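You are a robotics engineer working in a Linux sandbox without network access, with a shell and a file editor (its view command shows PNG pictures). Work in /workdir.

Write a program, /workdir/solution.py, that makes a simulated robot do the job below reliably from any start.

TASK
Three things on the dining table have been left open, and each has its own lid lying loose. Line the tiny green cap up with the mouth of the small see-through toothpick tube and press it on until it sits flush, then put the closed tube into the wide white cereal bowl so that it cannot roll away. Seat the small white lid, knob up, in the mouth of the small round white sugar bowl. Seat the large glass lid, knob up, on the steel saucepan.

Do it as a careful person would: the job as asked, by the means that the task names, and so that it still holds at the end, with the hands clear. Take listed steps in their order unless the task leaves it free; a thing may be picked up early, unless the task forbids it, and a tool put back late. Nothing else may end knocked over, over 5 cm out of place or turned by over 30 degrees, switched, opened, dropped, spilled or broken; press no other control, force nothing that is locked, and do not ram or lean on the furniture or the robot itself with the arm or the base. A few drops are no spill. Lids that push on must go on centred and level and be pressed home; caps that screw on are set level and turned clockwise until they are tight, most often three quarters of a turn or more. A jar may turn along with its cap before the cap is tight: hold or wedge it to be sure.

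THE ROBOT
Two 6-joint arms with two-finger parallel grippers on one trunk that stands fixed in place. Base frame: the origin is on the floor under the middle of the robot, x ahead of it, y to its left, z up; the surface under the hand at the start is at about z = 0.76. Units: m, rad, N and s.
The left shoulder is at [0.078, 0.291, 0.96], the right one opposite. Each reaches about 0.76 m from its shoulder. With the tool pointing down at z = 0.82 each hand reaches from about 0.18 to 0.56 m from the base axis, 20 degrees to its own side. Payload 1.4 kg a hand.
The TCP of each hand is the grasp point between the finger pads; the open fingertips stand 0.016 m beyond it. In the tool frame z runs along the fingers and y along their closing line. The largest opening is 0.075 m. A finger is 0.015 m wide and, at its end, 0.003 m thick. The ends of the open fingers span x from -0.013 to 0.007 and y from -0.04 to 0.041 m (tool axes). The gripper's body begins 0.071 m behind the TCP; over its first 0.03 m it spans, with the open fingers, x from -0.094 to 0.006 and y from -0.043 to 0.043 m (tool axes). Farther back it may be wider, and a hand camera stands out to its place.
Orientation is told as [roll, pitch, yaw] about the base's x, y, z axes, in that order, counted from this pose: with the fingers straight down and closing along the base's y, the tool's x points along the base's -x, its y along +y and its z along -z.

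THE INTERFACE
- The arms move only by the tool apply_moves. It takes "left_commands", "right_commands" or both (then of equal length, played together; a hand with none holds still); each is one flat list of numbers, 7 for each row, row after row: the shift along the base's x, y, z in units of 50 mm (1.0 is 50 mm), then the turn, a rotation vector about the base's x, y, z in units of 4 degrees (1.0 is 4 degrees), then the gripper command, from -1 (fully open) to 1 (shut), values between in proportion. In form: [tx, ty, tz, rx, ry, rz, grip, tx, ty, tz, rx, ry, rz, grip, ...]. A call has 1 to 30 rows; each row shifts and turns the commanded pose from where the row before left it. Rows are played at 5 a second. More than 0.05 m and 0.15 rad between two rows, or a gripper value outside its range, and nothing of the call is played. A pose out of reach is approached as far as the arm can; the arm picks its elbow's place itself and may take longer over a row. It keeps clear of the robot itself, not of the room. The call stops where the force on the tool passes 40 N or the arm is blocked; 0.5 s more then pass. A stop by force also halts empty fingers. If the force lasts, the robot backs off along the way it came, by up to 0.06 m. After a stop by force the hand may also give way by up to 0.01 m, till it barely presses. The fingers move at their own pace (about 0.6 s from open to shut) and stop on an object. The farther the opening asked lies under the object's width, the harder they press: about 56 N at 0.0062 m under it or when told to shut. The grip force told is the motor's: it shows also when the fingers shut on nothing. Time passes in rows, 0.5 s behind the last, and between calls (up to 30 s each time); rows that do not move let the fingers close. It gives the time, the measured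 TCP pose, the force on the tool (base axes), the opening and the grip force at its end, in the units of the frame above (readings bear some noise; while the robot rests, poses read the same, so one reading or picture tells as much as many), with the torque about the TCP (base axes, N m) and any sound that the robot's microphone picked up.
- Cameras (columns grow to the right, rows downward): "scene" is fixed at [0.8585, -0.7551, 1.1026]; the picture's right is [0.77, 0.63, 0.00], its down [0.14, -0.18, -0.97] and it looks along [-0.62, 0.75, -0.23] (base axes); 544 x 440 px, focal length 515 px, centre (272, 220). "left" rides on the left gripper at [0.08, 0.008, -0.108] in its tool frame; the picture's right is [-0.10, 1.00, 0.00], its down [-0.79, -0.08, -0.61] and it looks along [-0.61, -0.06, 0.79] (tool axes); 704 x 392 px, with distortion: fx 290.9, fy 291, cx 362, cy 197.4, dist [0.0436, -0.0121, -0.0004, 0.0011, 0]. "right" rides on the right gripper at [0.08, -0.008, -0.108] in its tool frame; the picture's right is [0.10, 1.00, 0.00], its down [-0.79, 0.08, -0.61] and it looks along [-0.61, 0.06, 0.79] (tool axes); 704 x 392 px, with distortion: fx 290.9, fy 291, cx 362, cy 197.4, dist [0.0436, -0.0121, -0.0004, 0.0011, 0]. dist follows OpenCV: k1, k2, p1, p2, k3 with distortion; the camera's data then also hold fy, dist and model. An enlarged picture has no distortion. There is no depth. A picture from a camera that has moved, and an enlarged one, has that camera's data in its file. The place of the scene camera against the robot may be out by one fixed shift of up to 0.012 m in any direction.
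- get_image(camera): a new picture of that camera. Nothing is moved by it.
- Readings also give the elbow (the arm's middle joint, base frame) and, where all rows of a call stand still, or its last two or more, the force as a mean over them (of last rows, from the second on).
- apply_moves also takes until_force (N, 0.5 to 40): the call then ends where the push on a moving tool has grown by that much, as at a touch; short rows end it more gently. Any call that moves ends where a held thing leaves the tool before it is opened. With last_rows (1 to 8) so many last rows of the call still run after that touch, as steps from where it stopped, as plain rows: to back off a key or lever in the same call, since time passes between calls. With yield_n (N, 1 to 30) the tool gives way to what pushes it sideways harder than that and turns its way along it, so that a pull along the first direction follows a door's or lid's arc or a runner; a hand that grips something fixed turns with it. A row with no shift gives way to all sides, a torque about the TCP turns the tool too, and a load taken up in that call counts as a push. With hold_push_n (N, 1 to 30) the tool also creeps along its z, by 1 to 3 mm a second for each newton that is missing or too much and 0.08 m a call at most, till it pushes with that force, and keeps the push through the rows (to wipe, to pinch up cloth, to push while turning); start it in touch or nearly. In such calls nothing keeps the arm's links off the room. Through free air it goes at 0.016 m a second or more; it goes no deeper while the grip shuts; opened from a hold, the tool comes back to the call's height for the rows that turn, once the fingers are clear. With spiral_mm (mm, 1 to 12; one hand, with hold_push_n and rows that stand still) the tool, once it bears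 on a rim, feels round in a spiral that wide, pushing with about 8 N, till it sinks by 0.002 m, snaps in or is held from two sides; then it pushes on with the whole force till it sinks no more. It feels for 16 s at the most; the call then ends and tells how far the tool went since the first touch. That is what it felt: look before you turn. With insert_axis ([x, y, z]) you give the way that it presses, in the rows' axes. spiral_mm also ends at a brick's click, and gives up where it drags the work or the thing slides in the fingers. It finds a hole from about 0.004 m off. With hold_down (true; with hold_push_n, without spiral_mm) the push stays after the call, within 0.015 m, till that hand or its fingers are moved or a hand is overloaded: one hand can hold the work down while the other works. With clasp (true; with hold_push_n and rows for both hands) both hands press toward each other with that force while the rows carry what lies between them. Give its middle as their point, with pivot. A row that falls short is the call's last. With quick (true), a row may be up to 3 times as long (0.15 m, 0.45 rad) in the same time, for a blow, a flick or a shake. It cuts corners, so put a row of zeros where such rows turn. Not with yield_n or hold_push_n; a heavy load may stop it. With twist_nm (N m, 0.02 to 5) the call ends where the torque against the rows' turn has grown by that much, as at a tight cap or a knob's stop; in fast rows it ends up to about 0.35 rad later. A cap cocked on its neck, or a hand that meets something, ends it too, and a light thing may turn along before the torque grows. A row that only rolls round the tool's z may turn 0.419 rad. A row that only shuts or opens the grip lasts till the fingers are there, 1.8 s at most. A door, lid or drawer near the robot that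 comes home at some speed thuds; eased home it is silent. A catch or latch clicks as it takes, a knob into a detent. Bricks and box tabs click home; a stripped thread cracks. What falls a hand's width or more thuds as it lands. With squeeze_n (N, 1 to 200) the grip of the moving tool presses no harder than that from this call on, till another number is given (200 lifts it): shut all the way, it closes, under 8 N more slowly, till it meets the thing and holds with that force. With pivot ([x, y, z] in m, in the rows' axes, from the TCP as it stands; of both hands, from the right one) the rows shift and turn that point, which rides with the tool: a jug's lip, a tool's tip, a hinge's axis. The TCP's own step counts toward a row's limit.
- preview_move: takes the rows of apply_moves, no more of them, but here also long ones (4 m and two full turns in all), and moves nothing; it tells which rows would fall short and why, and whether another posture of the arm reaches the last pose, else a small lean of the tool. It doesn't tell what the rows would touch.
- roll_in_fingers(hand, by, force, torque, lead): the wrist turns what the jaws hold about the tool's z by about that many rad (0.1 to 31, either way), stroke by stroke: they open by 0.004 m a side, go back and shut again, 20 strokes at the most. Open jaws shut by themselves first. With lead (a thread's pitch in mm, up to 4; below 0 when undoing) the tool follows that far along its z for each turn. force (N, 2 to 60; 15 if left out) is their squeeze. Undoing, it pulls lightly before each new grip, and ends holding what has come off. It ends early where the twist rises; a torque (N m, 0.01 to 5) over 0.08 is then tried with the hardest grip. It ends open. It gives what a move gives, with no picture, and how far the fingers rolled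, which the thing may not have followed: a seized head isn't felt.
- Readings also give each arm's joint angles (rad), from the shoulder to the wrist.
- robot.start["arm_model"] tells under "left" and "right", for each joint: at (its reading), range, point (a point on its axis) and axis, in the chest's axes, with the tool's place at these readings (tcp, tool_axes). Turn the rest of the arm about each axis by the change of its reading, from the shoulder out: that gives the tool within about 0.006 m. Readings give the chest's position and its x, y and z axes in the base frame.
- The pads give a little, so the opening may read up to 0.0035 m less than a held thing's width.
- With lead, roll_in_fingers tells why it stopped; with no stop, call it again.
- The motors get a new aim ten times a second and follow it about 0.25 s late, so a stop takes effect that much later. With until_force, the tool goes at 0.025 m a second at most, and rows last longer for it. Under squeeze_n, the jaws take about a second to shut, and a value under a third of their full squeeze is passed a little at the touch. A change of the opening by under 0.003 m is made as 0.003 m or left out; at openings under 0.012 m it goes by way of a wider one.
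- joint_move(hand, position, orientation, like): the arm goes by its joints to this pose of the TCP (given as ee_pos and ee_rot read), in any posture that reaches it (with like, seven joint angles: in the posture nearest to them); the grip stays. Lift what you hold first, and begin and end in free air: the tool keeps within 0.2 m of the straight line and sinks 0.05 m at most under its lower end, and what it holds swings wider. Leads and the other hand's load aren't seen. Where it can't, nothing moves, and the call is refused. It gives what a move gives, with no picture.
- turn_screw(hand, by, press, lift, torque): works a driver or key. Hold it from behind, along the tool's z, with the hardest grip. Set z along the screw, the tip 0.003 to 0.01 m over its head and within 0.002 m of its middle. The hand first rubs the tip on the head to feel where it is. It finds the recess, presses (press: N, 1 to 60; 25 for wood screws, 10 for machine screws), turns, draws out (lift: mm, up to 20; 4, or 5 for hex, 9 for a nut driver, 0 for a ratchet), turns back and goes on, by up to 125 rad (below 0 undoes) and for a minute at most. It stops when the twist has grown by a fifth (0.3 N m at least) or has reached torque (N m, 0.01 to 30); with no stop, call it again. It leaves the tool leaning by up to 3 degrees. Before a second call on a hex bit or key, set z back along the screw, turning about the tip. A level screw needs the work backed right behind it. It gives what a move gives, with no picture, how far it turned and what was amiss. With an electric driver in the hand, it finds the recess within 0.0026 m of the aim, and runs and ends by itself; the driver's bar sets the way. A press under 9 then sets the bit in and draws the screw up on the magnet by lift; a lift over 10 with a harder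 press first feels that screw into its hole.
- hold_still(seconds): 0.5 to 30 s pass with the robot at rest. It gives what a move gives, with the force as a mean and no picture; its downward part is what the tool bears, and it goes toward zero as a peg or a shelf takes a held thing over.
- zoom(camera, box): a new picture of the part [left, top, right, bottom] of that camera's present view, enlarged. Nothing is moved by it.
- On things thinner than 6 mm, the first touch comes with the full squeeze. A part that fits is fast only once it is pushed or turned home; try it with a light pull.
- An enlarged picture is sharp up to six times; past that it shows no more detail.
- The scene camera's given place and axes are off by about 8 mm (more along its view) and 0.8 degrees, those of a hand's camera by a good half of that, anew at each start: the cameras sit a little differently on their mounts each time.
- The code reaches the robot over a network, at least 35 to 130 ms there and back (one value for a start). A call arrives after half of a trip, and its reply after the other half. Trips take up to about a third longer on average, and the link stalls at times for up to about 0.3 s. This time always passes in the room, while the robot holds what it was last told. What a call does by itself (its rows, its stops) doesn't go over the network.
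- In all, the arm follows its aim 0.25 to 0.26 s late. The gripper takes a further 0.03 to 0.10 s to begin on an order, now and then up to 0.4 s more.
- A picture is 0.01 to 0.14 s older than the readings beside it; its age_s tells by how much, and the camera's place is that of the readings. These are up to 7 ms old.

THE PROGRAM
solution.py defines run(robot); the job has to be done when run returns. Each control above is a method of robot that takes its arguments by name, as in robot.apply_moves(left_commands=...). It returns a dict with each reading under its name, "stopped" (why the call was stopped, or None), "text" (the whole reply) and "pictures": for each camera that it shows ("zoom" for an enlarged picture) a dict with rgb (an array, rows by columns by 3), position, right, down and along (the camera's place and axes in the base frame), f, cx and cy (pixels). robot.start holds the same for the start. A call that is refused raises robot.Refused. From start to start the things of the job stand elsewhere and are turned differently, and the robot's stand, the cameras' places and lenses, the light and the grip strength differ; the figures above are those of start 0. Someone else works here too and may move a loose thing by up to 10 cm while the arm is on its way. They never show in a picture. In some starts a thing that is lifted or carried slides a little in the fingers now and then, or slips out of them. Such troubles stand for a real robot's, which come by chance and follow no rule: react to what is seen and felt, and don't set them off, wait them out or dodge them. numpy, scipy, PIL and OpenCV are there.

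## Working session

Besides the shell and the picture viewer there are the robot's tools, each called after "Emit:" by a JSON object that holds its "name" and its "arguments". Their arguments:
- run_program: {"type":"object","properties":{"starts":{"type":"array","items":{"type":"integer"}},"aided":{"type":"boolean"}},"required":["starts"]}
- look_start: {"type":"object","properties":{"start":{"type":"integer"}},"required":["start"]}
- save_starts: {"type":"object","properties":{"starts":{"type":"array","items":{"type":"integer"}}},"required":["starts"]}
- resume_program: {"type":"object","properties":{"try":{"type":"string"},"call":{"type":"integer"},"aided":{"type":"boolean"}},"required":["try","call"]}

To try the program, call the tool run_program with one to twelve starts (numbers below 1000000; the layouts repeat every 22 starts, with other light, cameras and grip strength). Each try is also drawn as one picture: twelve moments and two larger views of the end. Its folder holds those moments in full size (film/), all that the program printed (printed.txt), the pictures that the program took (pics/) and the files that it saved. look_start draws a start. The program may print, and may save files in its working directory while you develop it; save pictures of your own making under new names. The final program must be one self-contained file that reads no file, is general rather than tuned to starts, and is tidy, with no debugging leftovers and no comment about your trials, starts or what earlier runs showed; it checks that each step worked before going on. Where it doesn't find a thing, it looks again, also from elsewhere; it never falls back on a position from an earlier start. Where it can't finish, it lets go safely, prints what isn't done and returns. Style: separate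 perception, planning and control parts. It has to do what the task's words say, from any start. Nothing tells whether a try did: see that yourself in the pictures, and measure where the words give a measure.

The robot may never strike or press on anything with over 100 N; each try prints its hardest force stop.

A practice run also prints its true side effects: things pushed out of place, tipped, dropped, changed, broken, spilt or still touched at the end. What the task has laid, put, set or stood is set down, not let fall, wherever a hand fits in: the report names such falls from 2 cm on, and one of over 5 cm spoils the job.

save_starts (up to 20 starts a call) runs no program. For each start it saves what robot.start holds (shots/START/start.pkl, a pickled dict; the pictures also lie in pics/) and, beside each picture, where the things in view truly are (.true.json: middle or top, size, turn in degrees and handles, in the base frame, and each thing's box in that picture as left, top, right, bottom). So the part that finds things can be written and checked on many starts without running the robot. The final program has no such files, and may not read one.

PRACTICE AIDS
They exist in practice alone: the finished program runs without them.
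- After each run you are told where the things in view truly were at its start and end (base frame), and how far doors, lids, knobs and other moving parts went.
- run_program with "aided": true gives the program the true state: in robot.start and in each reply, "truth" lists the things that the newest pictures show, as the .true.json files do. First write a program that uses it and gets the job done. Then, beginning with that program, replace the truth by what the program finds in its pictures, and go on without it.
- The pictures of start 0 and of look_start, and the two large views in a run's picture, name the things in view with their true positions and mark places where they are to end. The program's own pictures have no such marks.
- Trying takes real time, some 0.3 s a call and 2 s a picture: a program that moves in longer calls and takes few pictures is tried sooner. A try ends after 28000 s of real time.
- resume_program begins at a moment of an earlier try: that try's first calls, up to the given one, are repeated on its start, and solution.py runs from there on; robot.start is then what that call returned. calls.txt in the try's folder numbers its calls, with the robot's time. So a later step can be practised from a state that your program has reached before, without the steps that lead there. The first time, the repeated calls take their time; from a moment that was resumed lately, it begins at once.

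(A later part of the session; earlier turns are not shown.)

```bash
cd /workdir && cat src/c_vision.py src/d_world.py
```

```text
# ---------------------------------------------------------------------------------------------------------------------
# Perception: pictures and contour fits
# ---------------------------------------------------------------------------------------------------------------------

Fit = namedtuple("Fit", "pose information pull quality coverage")


def camera_pose(picture):
    u, _, vt = np.linalg.svd(np.column_stack([picture["right"], picture["down"], picture["along"]]))
    return pose(u @ vt, picture["position"])


def convex_hides(hull, points, eye, margin):
    """Which points have the convex hull, grown by `margin`, between them and the eye."""
    planes = ConvexHull(hull).equations
    start = points @ planes[:, :3].T + planes[:, 3] - margin
    rate = (eye - points) @ planes[:, :3].T
    crossing = -start / np.where(np.abs(rate) < 1e-12, 1e-12, rate)
    enters = np.where(rate < 0, crossing, 0).max(axis=1)
    leaves = np.where(rate >= 0, crossing, 1).min(axis=1)
    return np.maximum(enters, 0) < np.minimum(leaves, 1)


class View:
    """One picture, freed of distortion, with its camera's pose and whatever may stand in the way."""

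    def __init__(self, picture):
        rgb = np.ascontiguousarray(picture["rgb"], np.uint8)
        self.f = np.array([picture["f"], picture.get("fy", picture["f"])], float)
        self.centre = np.array([picture["cx"], picture["cy"]], float) - 0.5
        self.valid = np.ones(rgb.shape[:2], np.uint8)
        if picture.get("dist") is not None:
            K = np.array([[self.f[0], 0, self.centre[0]], [0, self.f[1], self.centre[1]], [0, 0, 1]])
            distortion = np.array(picture["dist"], float)
            maps = cv2.initUndistortRectifyMap(K, distortion, None, K, rgb.shape[1::-1], cv2.CV_32FC1)
            rgb = cv2.remap(rgb, *maps, cv2.INTER_CUBIC, borderMode=cv2.BORDER_REPLICATE)
            self.valid = cv2.remap(self.valid, *maps, cv2.INTER_NEAREST)
        self.valid = cv2.erode(self.valid, np.ones((5, 5)), borderValue=0)
        self.free = self.valid.copy()
        self.pose = camera_pose(picture)
        self.lab = cv2.GaussianBlur(cv2.cvtColor(rgb.astype(np.float32) / 255, cv2.COLOR_RGB2Lab), (0, 0), 0.7)
        self.gx, self.gy = (cv2.Sobel(self.lab, -1, *order, scale=0.25) for order in ((1, 0), (0, 1)))
        self.faint = np.clip(1.5 * np.median(np.linalg.norm(self.gx, axis=2)), 0.5, 4.0)
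        self.hulls, self.solids, self.fields = [], [], {}

    @property
    def eye(self):
        return self.pose[:3, 3]

    def depth(self, points):
        return (np.asarray(points) - self.eye) @ self.pose[:3, 2]

    def project(self, points):
        local = (np.asarray(points, float) - self.eye) @ self.pose[:3, :3]
        return np.clip(local[..., :2] / np.maximum(local[..., 2:], 1e-4) * self.f + self.centre, -9000, 9000)

    def rays(self, pixels):
        xy = (np.asarray(pixels, float) - self.centre) / self.f
        return unit(np.concatenate([xy, np.ones_like(xy[..., :1])], axis=-1) @ self.pose[:3, :3].T)

    def on_level(self, pixels, z):
        rays = self.rays(pixels)
        return self.eye + rays * (z - self.eye[2]) / np.minimum(rays[..., 2:], -1e-3)

    def sample(self, image, pixels, method=cv2.INTER_LINEAR):
        flat = pixels.astype(np.float32).reshape(len(pixels), -1, 2)
        return cv2.remap(image, flat, None, method).reshape(pixels.shape[:-1] + image.shape[2:])

    def shows(self, pixels):
        """Which pixels lie in the picture and off the camera's own hand."""
        return self.sample(self.free, pixels, cv2.INTER_NEAREST) > 0

    def mask(self, hulls, grow):
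        """Leaves out the pixels that show these hulls."""
        covered = np.zeros_like(self.valid)
        for hull in hulls:
            cv2.fillConvexPoly(covered, cv2.convexHull(np.round(self.project(hull)).astype(np.int32)), 1)
        self.free = self.valid & (cv2.distanceTransform(1 - covered, cv2.DIST_L2, 3) > grow)

    def hidden(self, points):
        hidden = ~self.shows(self.project(points))
        for hull in self.hulls:
            hidden |= convex_hides(hull, points, self.eye, 1.5 * MM)
        for shape, T in self.solids:
            hidden |= shape.hides(apply(inverse(T), points), apply(inverse(T), self.eye))
        return hidden

    def contour(self, shape, T, count=None):
        across = shape.radius * self.f[0] / max(self.depth(apply(T, shape.middle)), 0.03)
        points, tangents = shape.contour(apply(inverse(T), self.eye), count or int(np.clip(1.5 * across, 20, 140)))
        return apply(T, points), tangents @ T[:3, :3].T

    def normals(self, points, tangents):
        return unit(self.project(points + 1e-4 * tangents) - self.project(points))[:, ::-1] * [1, -1]

    def edge_field(self, blur):
        """Edge directions as doubled-angle vectors, blurred: lines add up and texture cancels."""
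        if blur not in self.fields:
            xx, yy, xy = ((a * b).sum(2) for a, b in ((self.gx, self.gx), (self.gy, self.gy), (self.gx, self.gy)))
            weight = self.free / (xx + yy + (2 * self.faint) ** 2)
            field = np.dstack([(xx - yy) * weight, 2 * xy * weight]).astype(np.float32)
            field -= cv2.GaussianBlur(field, (0, 0), 4 * blur) * 0.5
            self.fields[blur] = cv2.GaussianBlur(field, (0, 0), blur)
        return self.fields[blur]

    def edge_offsets(self, pixels, normals, spread):
        """How far (px) along each normal the best edge lies, and how clear it is (0 to 1)."""
        steps = np.arange(-int(2.5 * spread) - 2, int(2.5 * spread) + 3)
        line = pixels[:, None] + steps[None, :, None] * normals[:, None]
        tangents = normals[:, ::-1] * [1, -1]
        gx, gy = (sum(self.sample(g, line + side * tangents[:, None]) for side in (-1.5, 0, 1.5)) / 3
                  for g in (self.gx, self.gy))
        slope = np.linalg.norm(gx * normals[:, None, :1] + gy * normals[:, None, 1:], axis=2)
        aligned = slope ** 2 / ((gx ** 2 + gy ** 2).sum(2) + 1e-6) * self.shows(line)
        before, peak, after = slope[:, :-2], slope[:, 1:-1], slope[:, 2:]
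        offset = steps[1:-1] + np.clip(0.5 * (after - before) / np.maximum(2 * peak - before - after, 1e-6), -0.5, 0.5)
        clear = ((peak > before) & (peak >= after)) * aligned[:, 1:-1] ** 3 * peak ** 2 / (peak ** 2 + self.faint ** 2)
        best = np.argmax(clear * (peak + 1) ** 0.2 * np.exp(-0.5 * (offset / spread) ** 2), axis=1)
        rows = np.arange(len(pixels))
        return offset[rows, best], clear[rows, best]


def fit_contour(view, shape, start, prior, covariance, spread):
    """Draws the shape's contour from `start` onto the picture's edges, held by the prior pose and its covariance."""
    T, stiffness = start, np.linalg.inv(covariance)
    finest = np.clip(view.f[0] / 900, 1.0, 1.6)
    for spread in list(np.geomspace(max(spread, 2 * finest), 1.3 * finest, 6)) + [1.3 * finest]:
        points, tangents = view.contour(shape, T)
        seen = ~view.hidden(points) if len(points) else np.zeros(0, bool)
        if seen.sum() < 12:
            return None
        points, normals = points[seen], view.normals(points[seen], tangents[seen])
        pixels = view.project(points)
        offset, clear = view.edge_offsets(pixels, normals, spread)
        gain = np.stack([((view.project(points + 1e-5 * e) - pixels) * normals).sum(1) for e in T[:3, :3].T], 1) / 1e-5
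        J = np.hstack([gain, np.cross(apply(inverse(T), points), gain)])
        home, step = pose_twist(inverse(T) @ prior), np.zeros(6)
        for _ in range(3):
            weight = clear / (1 + ((offset - J @ step) / (0.6 * spread)) ** 2) ** 2
            weight *= min(1.0, 40 / len(points)) / (0.5 * spread) ** 2
            information = (J.T * weight) @ J
            step = np.linalg.solve(information + stiffness, (J.T * weight) @ offset + stiffness @ home)
        T = T @ twist_pose(step)
    residual = offset - J @ step
    quality = np.mean(clear * np.exp(-0.5 * (residual / (1.2 * finest)) ** 2)) - 1.5 * max(0.3 - seen.mean(), 0)
    return Fit(T, information, (J.T * weight) @ residual, quality, seen.mean())


def search_contour(view, shape, orientations, region, place, scales, keep):
    """The likeliest poses of the shape with its middle in the pixel region (left, top, right, bottom), each with the
    precision it was sought to. `place` turns pixels into the points where the middle would be."""
    tile, found = 48 * max(1.0, view.f[0] / 400), []
    columns, rows = (np.linspace(a, b, int((b - a) / tile) + 2) for a, b in (region[::2], region[1::2]))
    for (left, right), (top, bottom) in itertools.product(zip(columns, columns[1:]), zip(rows, rows[1:])):
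        centre = place(np.array([left + right, top + bottom]) / 2)
        if not 0.05 < view.depth(centre) < 1.0:
            continue
        across = shape.size * view.f[0] / view.depth(centre)
        blur = min((1.5, 2.5, 4.0, 6.0), key=lambda b: abs(b - 0.04 * across))
        grid = np.meshgrid(np.arange(left, right, 1.3 * blur), np.arange(top, bottom, 1.3 * blur))
        grid = np.stack(grid, axis=-1).reshape(-1, 2)
        middles = view.eye + np.vstack([(place(grid) - view.eye) * scale for scale in scales])
        for R in orientations:
            points, tangents = view.contour(shape, pose(R, centre - R @ shape.middle), 36)
            if not len(points):
                continue
            x, y = view.normals(points, tangents).T
            pixels = view.project(points - centre + middles[:, None])
            field = view.sample(view.edge_field(blur), pixels)
            seen = np.maximum(view.shows(pixels).sum(1), 0.6 * len(points))
            score = (field[..., 0] * (x * x - y * y) + field[..., 1] * 2 * x * y).sum(1) / seen * blur ** 0.7
            best = score.argmax()
            found.append((score[best], pose(R, middles[best] - R @ shape.middle), blur))

    def differ(a, b):
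        apart = np.linalg.norm(apply(a, shape.middle) - apply(b, shape.middle))
        return apart > 0.3 * shape.size or angle_between(a[:3, 2], b[:3, 2]) > 12 * DEG

    chosen = []
    for _, T, blur in sorted(found, key=lambda entry: -entry[0]):
        if len(chosen) < keep and all(differ(T, other) for other, _ in chosen):
            chosen.append((T, blur))
    return chosen


def neighbours(view, shape, T):
    """Poses nearer, farther and aside from T: a contour with parallel lines may have caught on the wrong ones."""
    sight = apply(T, shape.middle) - view.eye
    aside = [level_direction(heading * DEG) * share * shape.radius
             for share, first in ((0.1, 0), (0.2, 22.5)) for heading in np.arange(first, 360, 45)]
    return [shifted(T, shift) for shift in [scale * sight for scale in (-0.08, -0.04, 0.04, 0.08)] + aside]


def colour_spots(view, colour, area=4e-4):
    """Pixels of the blobs, strongest first, that stand out from their surroundings by a colour (its product with their
    Lab values is greater by 1 or more) and would cover about `area` square metres on the table."""
    contrast = (view.lab @ colour).astype(np.float32)
    background = (cv2.medianBlur(np.clip(contrast * 6 + 128, 0, 255).astype(np.uint8), 61) - 128.0) / 6
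    excess = cv2.GaussianBlur(contrast - background, (0, 0), 1.2) * view.free
    spots = []
    for level in (1.0, 1.5, 2.2):
        count, labels, stats, centroids = cv2.connectedComponentsWithStats((excess > level).astype(np.uint8))
        for k in range(1, count):
            point = view.on_level(centroids[k], TABLE + 0.011)
            pixel_area = view.depth(point) ** 3 / np.linalg.norm(point - view.eye) / view.f[0] ** 2
            share = stats[k, cv2.CC_STAT_AREA] * pixel_area / area
            if 0.2 < share < 3.5 and all(np.linalg.norm(point - other) > 0.025 for _, other, _ in spots):
                spots.append((excess[labels == k].mean() * min(1.0, share) ** 0.5, point, centroids[k]))
    return [pixel for _, _, pixel in sorted(spots, key=lambda spot: -spot[0])]


def finger_tip(lightness, guess):
    """The pixel of the dark finger's end near `guess`, or None where the background is too dark to tell."""
    left, top = np.round(guess - [34, 36]).astype(int)
    patch = cv2.resize(lightness[top:top + 80, left:left + 68], None, fx=4, fy=4, interpolation=cv2.INTER_CUBIC)
    finger = np.percentile(patch[-40:], 15)
    level = (np.median(patch[:100]) + finger) / 2
    for _ in range(2):
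        labels = cv2.connectedComponents((patch < level).astype(np.uint8))[1]
        foot = labels[-1][labels[-1] > 0]
        if not len(foot):
            return None
        rows, columns = np.nonzero(labels == np.bincount(foot).argmax())
        end, across = rows.min(), columns[rows < rows.min() + 8]
        if end < 20 or np.ptp(across) > 32:
            return None
        behind = np.median(patch[end - 18:end - 8, across.min():across.max() + 1])
        if behind < finger + 15:
            return None
        level = (behind + finger) / 2
    return np.array([left + (across.mean() + 0.5) / 4 - 0.5, top + end / 4 - 0.5])


# ---------------------------------------------------------------------------------------------------------------------
# Perception: one Kalman filter for where the hands, their cameras and the things truly are
# ---------------------------------------------------------------------------------------------------------------------

def variances(shift, turn):
    return np.diag(np.r_[np.broadcast_to(shift, 3), np.broadcast_to(turn, 3)] ** 2)


def surprise(expected, found, covariance):
    """By how many standard errors a found pose lies off the expected one; a turn about the own axis doesn't count."""
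    error = pose_twist(inverse(expected) @ found)[:5]
    return np.sqrt(error @ np.linalg.solve(covariance[:5, :5], error))


class Hand:
    """A hand's readings and what is known of their errors: joint offsets, passing play, and the camera's mount."""

    def __init__(self, side, start, index):
        self.side, self.sign = side, 1 if side == "left" else -1
        self.kinematics = Kinematics(start["arm_model"][side], np.array(start["chest position"]))
        self.offsets, self.play = np.zeros(6), np.zeros(6)
        self.offset_index, self.play_index, self.mount_index = (slice(index + k, index + k + 6) for k in (0, 6, 12))
        self.read(start)
        self.given_mount = inverse(self.reading) @ camera_pose(start["pictures"][side])
        self.mount = self.given_mount.copy()

    def read(self, reply):
        turn = Rotation.from_euler("xyz", reply[self.side + "_ee_rot"]).as_matrix()
        self.reading = pose(turn @ TOOL_DOWN, reply[self.side + "_ee_pos"])
        self.opening = reply[self.side + "_opening"]

    def true_pose(self, reading):
        q = self.kinematics.joints(reading)[0]
        bent = self.kinematics.chain(q + self.offsets)[0] @ inverse(self.kinematics.chain(q)[0])
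        return advanced(bent @ reading, self.play)

    def reading_for(self, goal):
        reading = goal
        for _ in range(3):
            reading = advanced(reading, difference(goal, self.true_pose(reading)))
        return reading

    @property
    def pose(self):
        return self.true_pose(self.reading)

    @property
    def camera(self):
        return self.pose @ self.mount

    def margin(self, poses):
        """Joint margins (rad) at true tool poses, one or a stack, with the offsets allowed for."""
        return self.kinematics.margin(poses, self.offsets)


class Thing:
    """A thing of the job. Its pose is kept in the base frame, or in the tool frame while a hand holds it. A thing that
    is no longer `sure` keeps its last pose, as an obstacle, until it is found again; one that has `strayed` was missed
    at its place and hasn't been looked for since."""

    def __init__(self, name, index):
        self.name, self.kind, self.index = name, KINDS[name], slice(index, index + 6)
        self.shape, self.small = self.kind.shape, self.kind.colour is not None
        self.holder = self.local = self.last_seen = None
        self.sure = self.strayed = False

    @property
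    def known(self):
        return self.local is not None

    @property
    def pose(self):
        return self.holder.pose @ self.local if self.holder else self.local

    @property
    def middle(self):
        return apply(self.pose, self.shape.middle)

    @property
    def axis(self):
        return self.pose[:3, 2]


class World:
    PLAY = variances(1.5 * MM, 0.25 * DEG)

    def __init__(self, start):
        self.hands = {side: Hand(side, start, 18 * k) for k, side in enumerate(("left", "right"))}
        self.things = {name: Thing(name, 36 + 6 * k) for k, name in enumerate(KINDS)}
        self.P = np.eye(36 + 6 * len(self.things))
        for hand in self.hands.values():
            self._reset(hand.offset_index, np.diag(np.array([0.7, 1.4, 1.4, 2.8, 0.9, 2.2]) * DEG) ** 2)
            self._reset(hand.play_index, self.PLAY)
            self._reset(hand.mount_index, variances(3.5 * MM, 0.4 * DEG))

    def other(self, hand):
        return next(other for other in self.hands.values() if other is not hand)

    def held_by(self, hand):
        return [thing for thing in self.things.values() if thing.holder is hand]

    def _reset(self, index, covariance):
        self.P[index, :] = self.P[:, index] = 0
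        self.P[index, index] = covariance

    def note_readings(self, reply):
        """Takes new readings; the farther a hand has moved, the less is known of its play."""
        for hand in self.hands.values():
            before = hand.reading
            hand.read(reply)
            step = difference(hand.reading, before)
            way = np.linalg.norm(step[:3]) + 0.15 * np.linalg.norm(step[3:])
            if way > 0.6 * MM:
                kept = 0.93 * np.exp(-way / 0.15)
                hand.play *= kept
                self.P[hand.play_index, :] *= kept
                self.P[:, hand.play_index] *= kept
                self.P[hand.play_index, hand.play_index] += (1 - kept ** 2) * self.PLAY
                self.P[hand.offset_index, hand.offset_index] += np.eye(6) * (0.12 * DEG) ** 2 * way

    def spread(self, thing, T, shift, turn, axes=np.eye(3)):
        """The covariance, in the thing's own frame, of errors about its middle that are given along `axes`."""
        A = adjoint(inverse(T) @ pose(axes, apply(T, thing.shape.middle)))
        return A @ variances(shift, turn) @ A.T

    def place(self, thing, T, shift, turn, holder=None):
        """Puts a thing at the base pose T, with these standard errors along the base's axes (the tool's, if held)."""
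        thing.holder, thing.local, thing.sure = holder, inverse(holder.pose) @ T if holder else T, True
        self._reset(thing.index, self.spread(thing, T, shift, turn, holder.pose[:3, :3] if holder else np.eye(3)))

    @staticmethod
    def aloft(thing, T):
        """Whether a thing at the pose T would rest on something other than the table."""
        return bool(apply(T, thing.shape.middle)[2] - thing.shape.resting_height(T[:3, :3]) > TABLE + 3 * MM)

    def rest(self, thing, T, shift):
        """Puts a thing on the table, where its height and lean are known, or less surely on a vessel's floor."""
        height, lean = (2.5 * MM, 6 * DEG) if self.aloft(thing, T) else (0.4 * MM, 0.2 * DEG)
        self.place(thing, T, [shift, shift, height], [lean, lean, 10 * DEG])

    def vessel_under(self, point):
        vessels = [self.things[name] for name in VESSELS if self.things[name].known]
        return next((one for one in vessels if level_distance(point, one.middle) < 0.7 * one.shape.radius), None)

    def covered(self, vessel):
        """Whether a lid lies on the vessel."""
        lids = [self.things[name] for name in SEATS]
        return any(lid.known and not lid.holder and self.vessel_under(lid.middle) is vessel for lid in lids)

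    def floor_under(self, point):
        """The level on which a small thing would lie under a point."""
        return TABLE + VESSEL_FLOOR * bool(self.vessel_under(point))

    @contextlib.contextmanager
    def supposing(self, thing, shift):
        """Has a standing thing shifted for the time being."""
        before, thing.local = thing.local, shifted(thing.local, shift)
        yield
        thing.local = before

    def forget(self, thing):
        thing.holder, thing.local, thing.sure = None, None, False

    def lose(self, thing):
        """Forgets a thing that has fallen or may have been mistaken, but for the place under it. A lid is taken to have
        caught on the vessel under it."""
        under = thing.middle * [1, 1, 0]
        self.forget(thing)
        vessel, thing.last_seen = self.vessel_under(under), under + UP * (self.floor_under(under) + 0.011)
        if vessel and not thing.small:
            on_rim = along_axis(under + UP * (TABLE + vessel.shape.height - 4 * MM))
            self.place(thing, on_rim, np.array([8, 8, 3]) * MM, 7 * DEG)
            thing.sure, thing.last_seen = False, thing.middle

    def loosen(self, thing, amount=1.0):
        """Allows for a slide between the fingers, or for a nudge where the thing lies."""
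        if thing.holder:
            shift, turn, axes = [4, 0.2, 4], [1.5, 8, 1.5], thing.holder.pose[:3, :3]
        elif self.aloft(thing, thing.pose):
            shift, turn, axes = [6, 6, 2], [3.5, 3.5, 8], np.eye(3)
        else:
            shift, turn, axes = [6, 6, 0], [0, 0, 8], np.eye(3)
        slack = self.spread(thing, thing.pose, np.array(shift) * MM, np.array(turn) * DEG, axes)
        self.P[thing.index, thing.index] += amount ** 2 * slack

    def jolt(self, hand):
        """Allows for the arm's bending under a change of load, which its readings don't show."""
        self.P[hand.play_index, hand.play_index] += variances(2.5 * MM, 0.6 * DEG)

    def _hand_jacobian(self, hand):
        J = np.zeros((6, len(self.P)))
        J[:, hand.offset_index] = hand.kinematics.chain(hand.kinematics.joints(hand.reading)[0] + hand.offsets)[1]
        J[:, hand.play_index] = adjoint(pose(np.eye(3), hand.pose[:3, 3]))
        return J

    def tilt_error(self, hand):
        """The standard error (rad) of how the hand leans."""
        J = self._hand_jacobian(hand)[3:5]
        return np.sqrt(np.trace(J @ self.P @ J.T))

    def _jacobian(self, hand, thing):
        """How the state moves the thing, in its own frame, against the hand's camera."""
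        J = -self._hand_jacobian(hand)
        J[:, hand.mount_index] = -adjoint(hand.camera)
        if thing.holder:
            J += self._hand_jacobian(thing.holder)
        J = adjoint(inverse(thing.pose)) @ J
        J[:, thing.index] = np.eye(6)
        return J

    def uncertainty(self, hand, thing):
        """Covariance of the thing's pose as the hand's camera sees it."""
        J = self._jacobian(hand, thing)
        return J @ self.P @ J.T + variances(0.3 * MM, 0.2 * DEG)

    def _correct(self, change):
        for hand in self.hands.values():
            hand.offsets += change[hand.offset_index]
            hand.play += change[hand.play_index]
            hand.mount = hand.mount @ twist_pose(change[hand.mount_index])
        for thing in self.things.values():
            if thing.known:
                thing.local = thing.local @ twist_pose(change[thing.index])

    def observe(self, hand, thing, view, fit):
        """Takes in a contour fit, allowing for the errors of the thing's model."""
        seen = inverse(view.pose) @ fit.pose
        distance = view.depth(apply(fit.pose, thing.shape.middle))
        floor = self.spread(thing, fit.pose, [0.15 * MM, 0.15 * MM, 0.012 * distance], 0.4 * DEG, view.pose[:3, :3])
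        temper = np.linalg.inv(np.eye(6) + fit.information @ floor)
        information, pull = temper @ fit.information, temper @ fit.pull
        total = np.zeros(len(self.P))
        for _ in range(3):
            J = self._jacobian(hand, thing)
            target = inverse(thing.pose) @ hand.camera @ seen
            error = np.r_[target[:3, 3], rotvec(turn_onto(UP, target[:3, 2]))]
            gain = self.P @ J.T @ np.linalg.inv(np.eye(6) + information @ J @ self.P @ J.T)
            change = gain @ (information @ (error + J @ total) + pull) - total
            self._correct(change)
            total += change
        self.P -= gain @ information @ J @ self.P
        self.P = (self.P + self.P.T) / 2
        thing.sure, thing.strayed, thing.last_seen = True, False, thing.middle

    def observe_tips(self, hand, view, pixels):
        """Takes in where the ends of the open fingers show, which ties the camera to the tool."""
        tips, pixels = Gripper.tips(hand.opening), np.ravel(pixels)

        def projected(twist):
            local = apply(inverse(hand.mount @ twist_pose(twist)), tips)
            return (local[:, :2] / local[:, 2:] * view.f + view.centre).ravel()

        total = np.zeros(len(self.P))
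        for _ in range(3):
            J, expected = np.zeros((4, len(self.P))), projected(np.zeros(6))
            J[:, hand.mount_index] = np.array([projected(1e-5 * e) - expected for e in np.eye(6)]).T / 1e-5
            weight = np.linalg.inv(J @ self.P @ J.T + 0.6 ** 2 * np.eye(4))
            error = pixels - expected + J @ total
            if not total.any() and error @ weight @ error > 25:
                return False
            change = self.P @ J.T @ weight @ error - total
            self._correct(change)
            total += change
        self.P -= self.P @ J.T @ weight @ J @ self.P
        return True
```

```bash
cd /workdir && cat src/e_eyes.py src/g_control.py
```

```text
# ---------------------------------------------------------------------------------------------------------------------
# Perception: looking for the things and keeping track of them
# ---------------------------------------------------------------------------------------------------------------------

Proposal = namedtuple("Proposal", "thing resting fit")


def quality_of(fit):
    return fit.quality if fit else 0.0


def merit_of(proposal):
    """A proposal's quality, marked down where little of the thing shows, and up for glass, whose lines are faint."""
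    if not proposal:
        return 0.0
    glass = isinstance(proposal.thing.shape, GlassShape)
    return proposal.fit.quality - 0.25 * max(0.8 - proposal.fit.coverage, 0) + 0.06 * glass


def best_fit(fits):
    return max(fits, key=quality_of, default=None)


def in_work_area(point):
    return 0.15 < point[0] < 0.88 and abs(point[1]) < 0.62


class Eyes:
    """Takes pictures with the hands' cameras and brings the world up to date from them."""

    POOR, FAIR, GOOD = 0.36, 0.48, 0.68

    def __init__(self, robot, world):
        self.robot, self.world = robot, world
        self.wide = {hand: View(robot.start["pictures"][side]) for side, hand in world.hands.items()}
        self.tip_views = dict.fromkeys(self.wide, 0)

    def take(self, hand, points=None, border=0.0):
        """A picture from the hand's camera: whole, or enlarged so as to show `points` and a border (m) round them."""
        wide = self.wide[hand]
        wide.pose, size = hand.camera, np.array(wide.valid.shape[::-1])
        if points is not None:
            pixels, pad = wide.project(points), border * wide.f[0] / max(np.mean(wide.depth(points)), 0.05)
            low, high = np.clip([pixels.min(axis=0) - pad, pixels.max(axis=0) + pad], 0, size)
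            half = size / 2 * max(np.max((high - low) / size), 1 / 6)
            if half[0] < 0.42 * size[0]:
                middle = np.clip((low + high) / 2, half, size - half)
                box = [int(value) for value in np.r_[middle - half, middle + half]]
                return self._open(hand, self.robot.zoom(camera=hand.side, box=box)["pictures"]["zoom"])
        view = self._open(hand, self.robot.get_image(camera=hand.side)["pictures"][hand.side])
        self.calibrate(hand, view)
        return view

    def _open(self, hand, picture):
        hand.reading = camera_pose(picture) @ inverse(hand.given_mount)
        return View(picture)

    def calibrate(self, hand, view):
        """Ties the camera to the tool by the ends of the open fingers, in the first few pictures that show them."""
        if self.tip_views[hand] >= 3 or hand.opening < Gripper.WIDEST - MM:
            return
        view.pose = hand.camera
        guesses = view.project(apply(hand.pose, Gripper.tips(hand.opening)))
        found = [finger_tip(view.lab[..., 0], guess) for guess in guesses]
        if all(tip is not None for tip in found) and self.world.observe_tips(hand, view, found):
            self.tip_views[hand] += 1

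    def _aim(self, hand, view, thing):
        """Gives the view its camera's best known pose, and all that may hide the thing."""
        view.pose = hand.camera
        hulls = {other: [apply(other.pose, hull) for hull in Gripper.hulls(other.opening)] for other in self.wide}
        own = hulls.pop(hand)[:-2]
        view.hulls = [PLATE] + [hull for parts in hulls.values() for hull in parts]
        view.solids = [(other.shape, other.pose) for other in self.world.things.values()
                       if other.sure and other is not thing]
        if thing.holder is hand and thing.small:
            view.hulls += own
            view.mask([], 0)
        else:
            view.mask(own, view.f[0] * (0.008 if self.tip_views[hand] else 0.03))

    def _fit(self, view, thing, start, covariance, spread):
        """A fit of the thing's contour that agrees with what is believed of its pose, or None."""
        fit = fit_contour(view, thing.shape, start, thing.pose, covariance, spread)
        if quality_of(fit) > self.POOR and surprise(thing.pose, fit.pose, covariance) < 4.5:
            return fit

    def _match(self, hand, view, thing):
        """The best fit within the present uncertainty of the thing's pose."""
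        shape, R, depth = thing.shape, thing.pose[:3, :3], view.depth(thing.middle)
        covariance = self.world.uncertainty(hand, thing)
        J = (view.pose[:3, :2].T @ R) @ np.hstack([np.eye(3), np.cross(np.eye(3), shape.middle).T])
        scatter = np.sqrt(np.linalg.eigvalsh(J @ covariance @ J.T)[-1]) * view.f[0] / depth
        starts = [(thing.pose, min(scatter, 4.0))]
        if scatter > 2.5:
            centre, reach = view.project(thing.middle), 3 * scatter + 4
            sizes, directions = np.linalg.eigh(covariance[3:5, 3:5])
            leans = [np.outer((-2, -1, 0, 1, 2) if size > 3 * DEG else 0, np.r_[size * direction, 0])
                     for size, direction in zip(np.sqrt(sizes), directions.T)]
            orientations = [R @ rotation(sum(pair)) for pair in itertools.product(*leans)]

            def place(pixels):
                rays = view.rays(pixels)
                return view.eye + rays * depth / (rays @ view.pose[:3, 2])[..., None]

            region = np.r_[centre - reach, centre + reach]
            starts += search_contour(view, shape, orientations, region, place, (0.95, 1, 1.05), 3)
        fit = best_fit([self._fit(view, thing, start, covariance, 1.5 * spread) for start, spread in starts])
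        if scatter > 2.5 and quality_of(fit) < self.GOOD and not thing.small:
            nearby = neighbours(view, shape, fit.pose if fit else thing.pose)[4:]
            fit = best_fit([fit] + [self._fit(view, thing, start, covariance, 4) for start in nearby])
        return fit if quality_of(fit) > self.FAIR else None

    def _shown(self, view, thing):
        """The share of the thing's contour that the view should show."""
        if view.depth(thing.middle) < 0.05:
            return 0.0
        points = view.contour(thing.shape, thing.pose)[0]
        return 1 - view.hidden(points).mean() if len(points) else 0.0

    def in_sight(self, hand, thing):
        """Whether enough of a thing should show to the hand's camera."""
        self._aim(hand, self.wide[hand], thing)
        return self._shown(self.wide[hand], thing) > 0.35

    def track(self, hand, view, thing):
        """Finds the thing about where it is believed to be, if need be after allowing for a slide or a nudge.
        Returns whether it was there."""
        self._aim(hand, view, thing)
        if self._shown(view, thing) < 0.2:
            return False
        fit = self._match(hand, view, thing)
        if quality_of(fit) < self.GOOD:
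            before = self.world.P.copy()
            self.world.loosen(thing)
            self.world.jolt(hand)
            wider = self._match(hand, view, thing)
            if quality_of(wider) > max(quality_of(fit), self.FAIR) + 0.06 and (thing.holder or wider.coverage > 0.33):
                fit = wider
            else:
                self.world.P = before
        if fit:
            self.world.observe(hand, thing, view, fit)
        return bool(fit)

    def _toned_right(self, view, thing, T):
        """Whether the darker parts of the thing at T would be about as light against the table as those of its kind."""
        def lightness(points):
            points = points[~view.hidden(points)]
            return view.sample(view.lab[..., 0], view.project(points)) if len(points) else np.zeros(0)

        r, z, low, high = thing.kind.tone
        around = np.array([level_direction(heading * DEG) for heading in range(0, 360, 10)])
        disc = np.vstack([around * r * share + UP * z for share in np.sqrt(np.linspace(0.02, 1, 12))]) * MM
        own, table = lightness(apply(T, disc)), lightness(apply(T, around * 1.5 * thing.shape.radius))
        return len(own) > 30 and len(table) > 3 and low <= np.percentile(own, 10) / np.percentile(table, 75) <= high

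    def propose(self, hand, view, thing, region=None, floor=TABLE):
        """The best match for a thing lying on a level, in the whole picture or a pixel region of it, or None."""
        shape, found = thing.shape, []
        before = thing.holder, thing.local, thing.sure, self.world.P.copy()
        self._aim(hand, view, thing)
        region = np.r_[0, 0, view.valid.shape[::-1]] if region is None else region
        scales = (0.92, 1, 1.08) if self.world.tilt_error(hand) > 1.5 * DEG else (1,)

        def consider(start, spread, rest):
            middle = view.on_level(view.project(apply(start, shape.middle)), floor + shape.resting_height(rest))
            resting = pose(rest, middle - rest @ shape.middle)
            self.world.rest(thing, resting, 0.03)
            fit = self._fit(view, thing, start, self.world.uncertainty(hand, thing), spread)
            likely = fit and fit.coverage > 0.4 and in_work_area(middle)
            if likely and (thing.small or self._toned_right(view, thing, fit.pose)):
                found.append(Proposal(thing, resting, fit))

        for height, rests in itertools.groupby(thing.kind.rests, lambda R: round(shape.resting_height(R), 4)):
            rests = list(rests)
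            place = functools.partial(view.on_level, z=floor + height)
            for start, blur in search_contour(view, shape, rests, region, place, scales, 6 if rests[1:] else 4):
                consider(start, 1.5 * blur, start[:3, :3])
        best = None
        while found and merit_of(max(found, key=merit_of)) > merit_of(best) + 0.02:
            best = max(found, key=merit_of)
            for start in neighbours(view, shape, best.fit.pose)[:4 if thing.small or best.fit.quality > 0.75 else None]:
                consider(start, 3, best.resting[:3, :3])
        thing.holder, thing.local, thing.sure, self.world.P = before
        return max(found, key=merit_of, default=None)

    def _accept(self, hand, view, proposal):
        self.world.rest(proposal.thing, proposal.resting, 0.03)
        self.world.observe(hand, proposal.thing, view, proposal.fit)

    def _place_taken(self, proposal):
        place, radius = proposal.resting[:3, 3], proposal.thing.shape.radius
        return any(level_distance(other.middle, place) < 0.75 * (other.shape.radius + radius)
                   for other in self.world.things.values() if other.sure and not other.small and not other.holder)

    def review(self, hand, view):
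        """Checks all the larger things that a whole picture should show, and seeks those that are missing."""
        large = [thing for thing in self.world.things.values() if not thing.small and not thing.holder]
        for thing in large:
            missed = thing.known and not self.track(hand, view, thing) and self._shown(view, thing) > 0.55
            if missed and thing.sure and not self.world.covered(thing):
                thing.sure, thing.strayed = False, np.linalg.norm(thing.middle - hand.pose[:3, 3]) < 0.35
        proposals = [self.propose(hand, view, thing) for thing in large if not thing.sure]
        for proposal in sorted(filter(None, proposals), key=merit_of, reverse=True):
            if merit_of(proposal) > self.FAIR + 0.08 and not self._place_taken(proposal):
                self._accept(hand, view, proposal)

    def _region(self, view, point, reach):
        centre, reach = view.project(point), reach * view.f[0] / view.depth(point)
        return np.r_[centre - reach, centre + reach]

    def likely_spots(self, hand, view, thing):
        """Where a whole picture may show a small thing: the spots of its colour that lie in free view."""
        self._aim(hand, view, thing)
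        spots = []
        for pixel in colour_spots(view, thing.kind.colour):
            floor = self.world.floor_under(view.on_level(pixel, TABLE + VESSEL_FLOOR + 0.011))
            spots.append(view.on_level(pixel, floor + 0.011))
        return [spot for spot in spots if in_work_area(spot) and not view.hidden(spot[None] + 0.008 * UP)[0]]

    def seek(self, hand, view, thing):
        """Seeks a small thing in enlarged pictures of the likeliest spots."""
        found = []
        for spot in self.likely_spots(hand, view, thing)[:5]:
            close = self.take(hand, spot[None], 1.7 * thing.shape.size)
            close.pose = hand.camera
            region = self._region(close, spot, 0.8 * thing.shape.size)
            found.append((close, self.propose(hand, close, thing, region, self.world.floor_under(spot))))
            if merit_of(found[-1][1]) > self.GOOD - 0.06:
                break
        close, proposal = max(found, key=lambda entry: merit_of(entry[1]), default=(None, None))
        if merit_of(proposal) > self.FAIR + 0.06:
            self._accept(hand, close, proposal)

    def glance(self, hand, *wanted):
        """Takes a whole picture, reviews it, and seeks the wanted small things that are missing."""
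        view = self.take(hand)
        self.review(hand, view)
        for thing in wanted:
            if thing.small and not thing.sure:
                self.seek(hand, view, thing)

    def inspect(self, hand, *things):
        """Takes a close picture of the things. Returns, for each, whether it was there."""
        view = self.take(hand, np.vstack([apply(thing.pose, thing.shape.surface()) for thing in things]), 0.01)
        return [self.track(hand, view, thing) for thing in things]

    def cap_gap(self, hand, closed):
        """How far (m) the cap stands off from flush on the closed tube, by a close picture; None if in doubt."""
        view = self.take(hand, apply(closed.pose, closed.shape.surface()), 0.01)
        self._aim(hand, view, closed)
        cap, tube, expected = KINDS["cap"].shape, KINDS["tube"].shape, ahead(closed.pose, CAP_HOME)
        top = fit_contour(view, cap, expected, expected, variances(MM, 2 * DEG), 8)
        if quality_of(top) > self.FAIR:
            view.solids.append((cap, top.pose))
            home, covariance = ahead(top.pose, -CAP_HOME), variances(np.array([1.5, 1.5, 3]) * MM, 2.5 * DEG)
            body = best_fit([fit_contour(view, tube, ahead(home, -gap * MM), home, covariance, 8) for gap in range(5)])
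            if quality_of(body) > self.FAIR:
                return (inverse(body.pose) @ top.pose)[2, 3] - CAP_HOME


# ---------------------------------------------------------------------------------------------------------------------
# Control
# ---------------------------------------------------------------------------------------------------------------------

class Trouble(Exception):
    """Something went wrong that a new attempt may mend."""


class Stopped(Trouble):
    """The robot ended a move early."""


class Arms:
    """Moves the hands to true poses, and passes the readings on to the world. A hand's aim is the pose that its motors
    are told; the joints are springs with friction that draw the hand toward it."""

    ROW_UNITS = np.repeat([0.05, 4 * DEG], 3)
    STIFFNESS = np.array([80.0, 80, 80, 10, 10, 10])
    LAGS = np.array([[-3, -13, -6, -4.5, -4, -4], [3, 9, 6, 4.5, 4, 4]]) / 1000

    def __init__(self, robot, world):
        self.robot, self.world = robot, world
        self.aims = {hand: hand.reading for hand in world.hands.values()}
        self.grips = dict.fromkeys(self.aims, -1.0)
        self.lags = {hand: self.LAGS.copy() for hand in self.aims}
        self.snapped = False

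    def take_charge(self):
        """Tells each arm to stay where it is, so that its aim is known exactly."""
        for hand, aim in self.aims.items():
            angles = Rotation.from_matrix(aim[:3, :3] @ TOOL_DOWN.T).as_euler("xyz").tolist()
            with contextlib.suppress(self.robot.Refused):
                self.note(self.robot.joint_move(hand=hand.side, position=aim[:3, 3].tolist(), orientation=angles))

    def rows(self, hand, aims, pace):
        """The aim after each row on the way through these aims, kept within the arm's reach."""
        def divided(start, end, pace):
            step = difference(end, start)
            count = int(np.ceil(max(np.linalg.norm(step[:3]) / 0.04, np.linalg.norm(step[3:]) / 0.12) / pace - 0.01))
            return [advanced(start, step * (k + 1) / count) for k in range(count)]

        rows = [self.aims[hand]]
        for aim in aims:
            for row in divided(rows[-1], aim, pace):
                rows += divided(rows[-1], hand.kinematics.within_reach(row), 1.2)
        return rows[1:]

    def commands(self, tables):
        return {hand.side + "_commands": [float(value) for step in map(difference, rows, [self.aims[hand]] + rows)
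                                          for value in (*step / self.ROW_UNITS, self.grips[hand])]
                for hand, rows in tables.items()}

    def play(self, tables, rest=2, **options):
        """Plays the hands' rows together and lets them come to rest."""
        count = max(map(len, tables.values())) + rest
        tables = {hand: rows + (rows[-1:] or [self.aims[hand]]) * (count - len(rows)) for hand, rows in tables.items()}
        for first in range(0, count, 30):
            part = {hand: rows[first:first + 30] for hand, rows in tables.items()}
            try:
                reply = self.robot.apply_moves(**self.commands(part), **options)
            except self.robot.Refused as refusal:
                raise Trouble(str(refusal)) from refusal
            self.note(reply)
            for hand, rows in part.items():
                fell_short = reply["stopped"] or f"{hand.side} hand out of reach" in reply["text"]
                self.aims[hand] = hand.reading if fell_short else rows[-1]
            if reply["stopped"]:
                self.note(self.robot.hold_still(seconds=1.0))
            self.check_loads()
            if reply["stopped"]:
                raise Stopped(reply["stopped"])

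    def note(self, reply):
        self.world.note_readings(reply)
        for sound in re.findall(r"snap|pop", " ".join(re.findall(r"^heard.*", reply["text"], re.MULTILINE))):
            self.snapped = sound == "snap"

    def check_loads(self):
        lost = [thing for hand in self.aims if hand.opening < 8 * MM for thing in self.world.held_by(hand)]
        for thing in lost:
            self.world.lose(thing)
        if lost:
            raise Trouble(f"the {lost[0].name} slipped out of the fingers")

    def strain_for(self, hand, q, force, point):
        """How far the joints' aims must lie off their angles q to push with a force at a point of the tool frame."""
        twists = hand.kinematics.chain(q)[1]
        return twists.T @ np.r_[force, np.cross(apply(hand.kinematics.tool(q), point), force)] / self.STIFFNESS

    def sag(self, hand, q):
        """The joints' strain that bears a hand's load."""
        return sum(self.strain_for(hand, q, UP * thing.kind.weight, apply(thing.local, thing.shape.middle))
                   for thing in self.world.held_by(hand))

    def strain(self, hand):
        """How far each joint's aim lies off its angle, beyond what bears the load."""
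        q = hand.kinematics.joints(hand.reading)[0]
        return hand.kinematics.joints(self.aims[hand])[0] - q - self.sag(hand, q)

    def steer(self, hand, path, pace, keep=False, free=True):
        """Takes a hand straight from one true pose of the path to the next, allowing for its load and for the lag of
        each joint either way. With `keep`, a joint keeps whatever greater strain it has built up. A move through `free`
        air shows what the lags are at present."""
        kinematics, (low, high), aims = hand.kinematics, self.lags[hand], []
        first = q = kinematics.joints(hand.reading)[0]
        strain = self.strain(hand) if keep else np.clip(self.strain(hand), low, high)
        for T in path:
            before, q = q, kinematics.joints(hand.reading_for(T))[0]
            step = q - before
            up, down = np.clip([high - strain, strain - low], 0, high - low)
            strain = strain + (step > 0.0012) * up - (step < -0.0012) * down
            aims.append(kinematics.tool(q + self.sag(hand, q) + strain))
        self.play({hand: self.rows(hand, aims, pace)}, rest=1 if keep else 2)
        if free:
            moved = kinematics.joints(hand.reading)[0] - first if len(path) == 1 else step / 4
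            found = np.clip(self.strain(hand) / self.LAGS, 0.2, 2.2) * self.LAGS
            self.lags[hand] += 0.5 * (found - self.lags[hand]) * (np.array([[-1], [1]]) * moved > 0.003)

    def follow(self, hand, path, pace=1.0):
        self.steer(hand, path, pace)

    def push(self, hand, path, pace=0.1):
        """Moves a short way and into touch: what the hand still lacks is added to its strain."""
        self.steer(hand, path, pace, keep=True, free=False)

    def settle(self, hand, goal, tolerance=MM, tries=4, slack=0.0):
        """Creeps until a hand is at a true pose, or at most `slack` above or below it."""
        for _ in range(tries):
            near = raised(goal, np.clip(hand.pose[2, 3] - goal[2, 3], -slack, slack))
            error = difference(near, hand.pose)
            if np.linalg.norm(error[:3]) < tolerance and np.linalg.norm(error[3:]) < tolerance / 0.05:
                break
            self.steer(hand, [near], 0.25, keep=True)

    def relax(self, hand, sink=0.0):
        """Takes the strain off an arm by aiming where it is, or a little lower."""
        self.play({hand: self.rows(hand, [raised(hand.reading, -sink)], 0.15)}, rest=1)

    def open(self, hand, opening=Gripper.WIDEST):
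        grip = 1 - 2 * min(opening / Gripper.WIDEST, 1.0)
        if grip != self.grips[hand]:
            self.grips[hand] = grip
            self.play({hand: []}, rest=3)

    def shut(self, hand, squeeze):
        self.grips[hand] = 1.0
        self.play({hand: []}, rest=3, squeeze_n=squeeze)

    def press_together(self, hand, other, point, direction, forces):
        """Has `hand` push along a direction and `other` push back at the same point, with each of the forces in turn
        until a snap is heard or something gives way, and then eases off."""
        stands = {own: (own.kinematics.joints(own.reading)[0], apply(inverse(own.pose), point),
                        sign * own.reading[:3, :3] @ own.pose[:3, :3].T @ direction)
                  for own, sign in ((hand, 1), (other, -1))}

        def ramp(force):
            tables = {}
            for own, (q, at, way) in stands.items():
                step = difference(own.kinematics.tool(q + self.strain_for(own, q, force * way, at)), self.aims[own])
                tables[own] = [own.kinematics.within_reach(advanced(self.aims[own], step * k / 6)) for k in range(1, 7)]
            return tables

        def apart():
            return (other.pose[:3, 3] - hand.pose[:3, 3]) @ direction

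        at_first = apart()
        for force in forces:
            if "near the other arm" in self.robot.preview_move(**self.commands(ramp(force)))["text"]:
                break
            with contextlib.suppress(Stopped):
                self.play(ramp(force), rest=3)
            if self.snapped or apart() < at_first - 0.015:
                break
        self.play(ramp(1.5))
```

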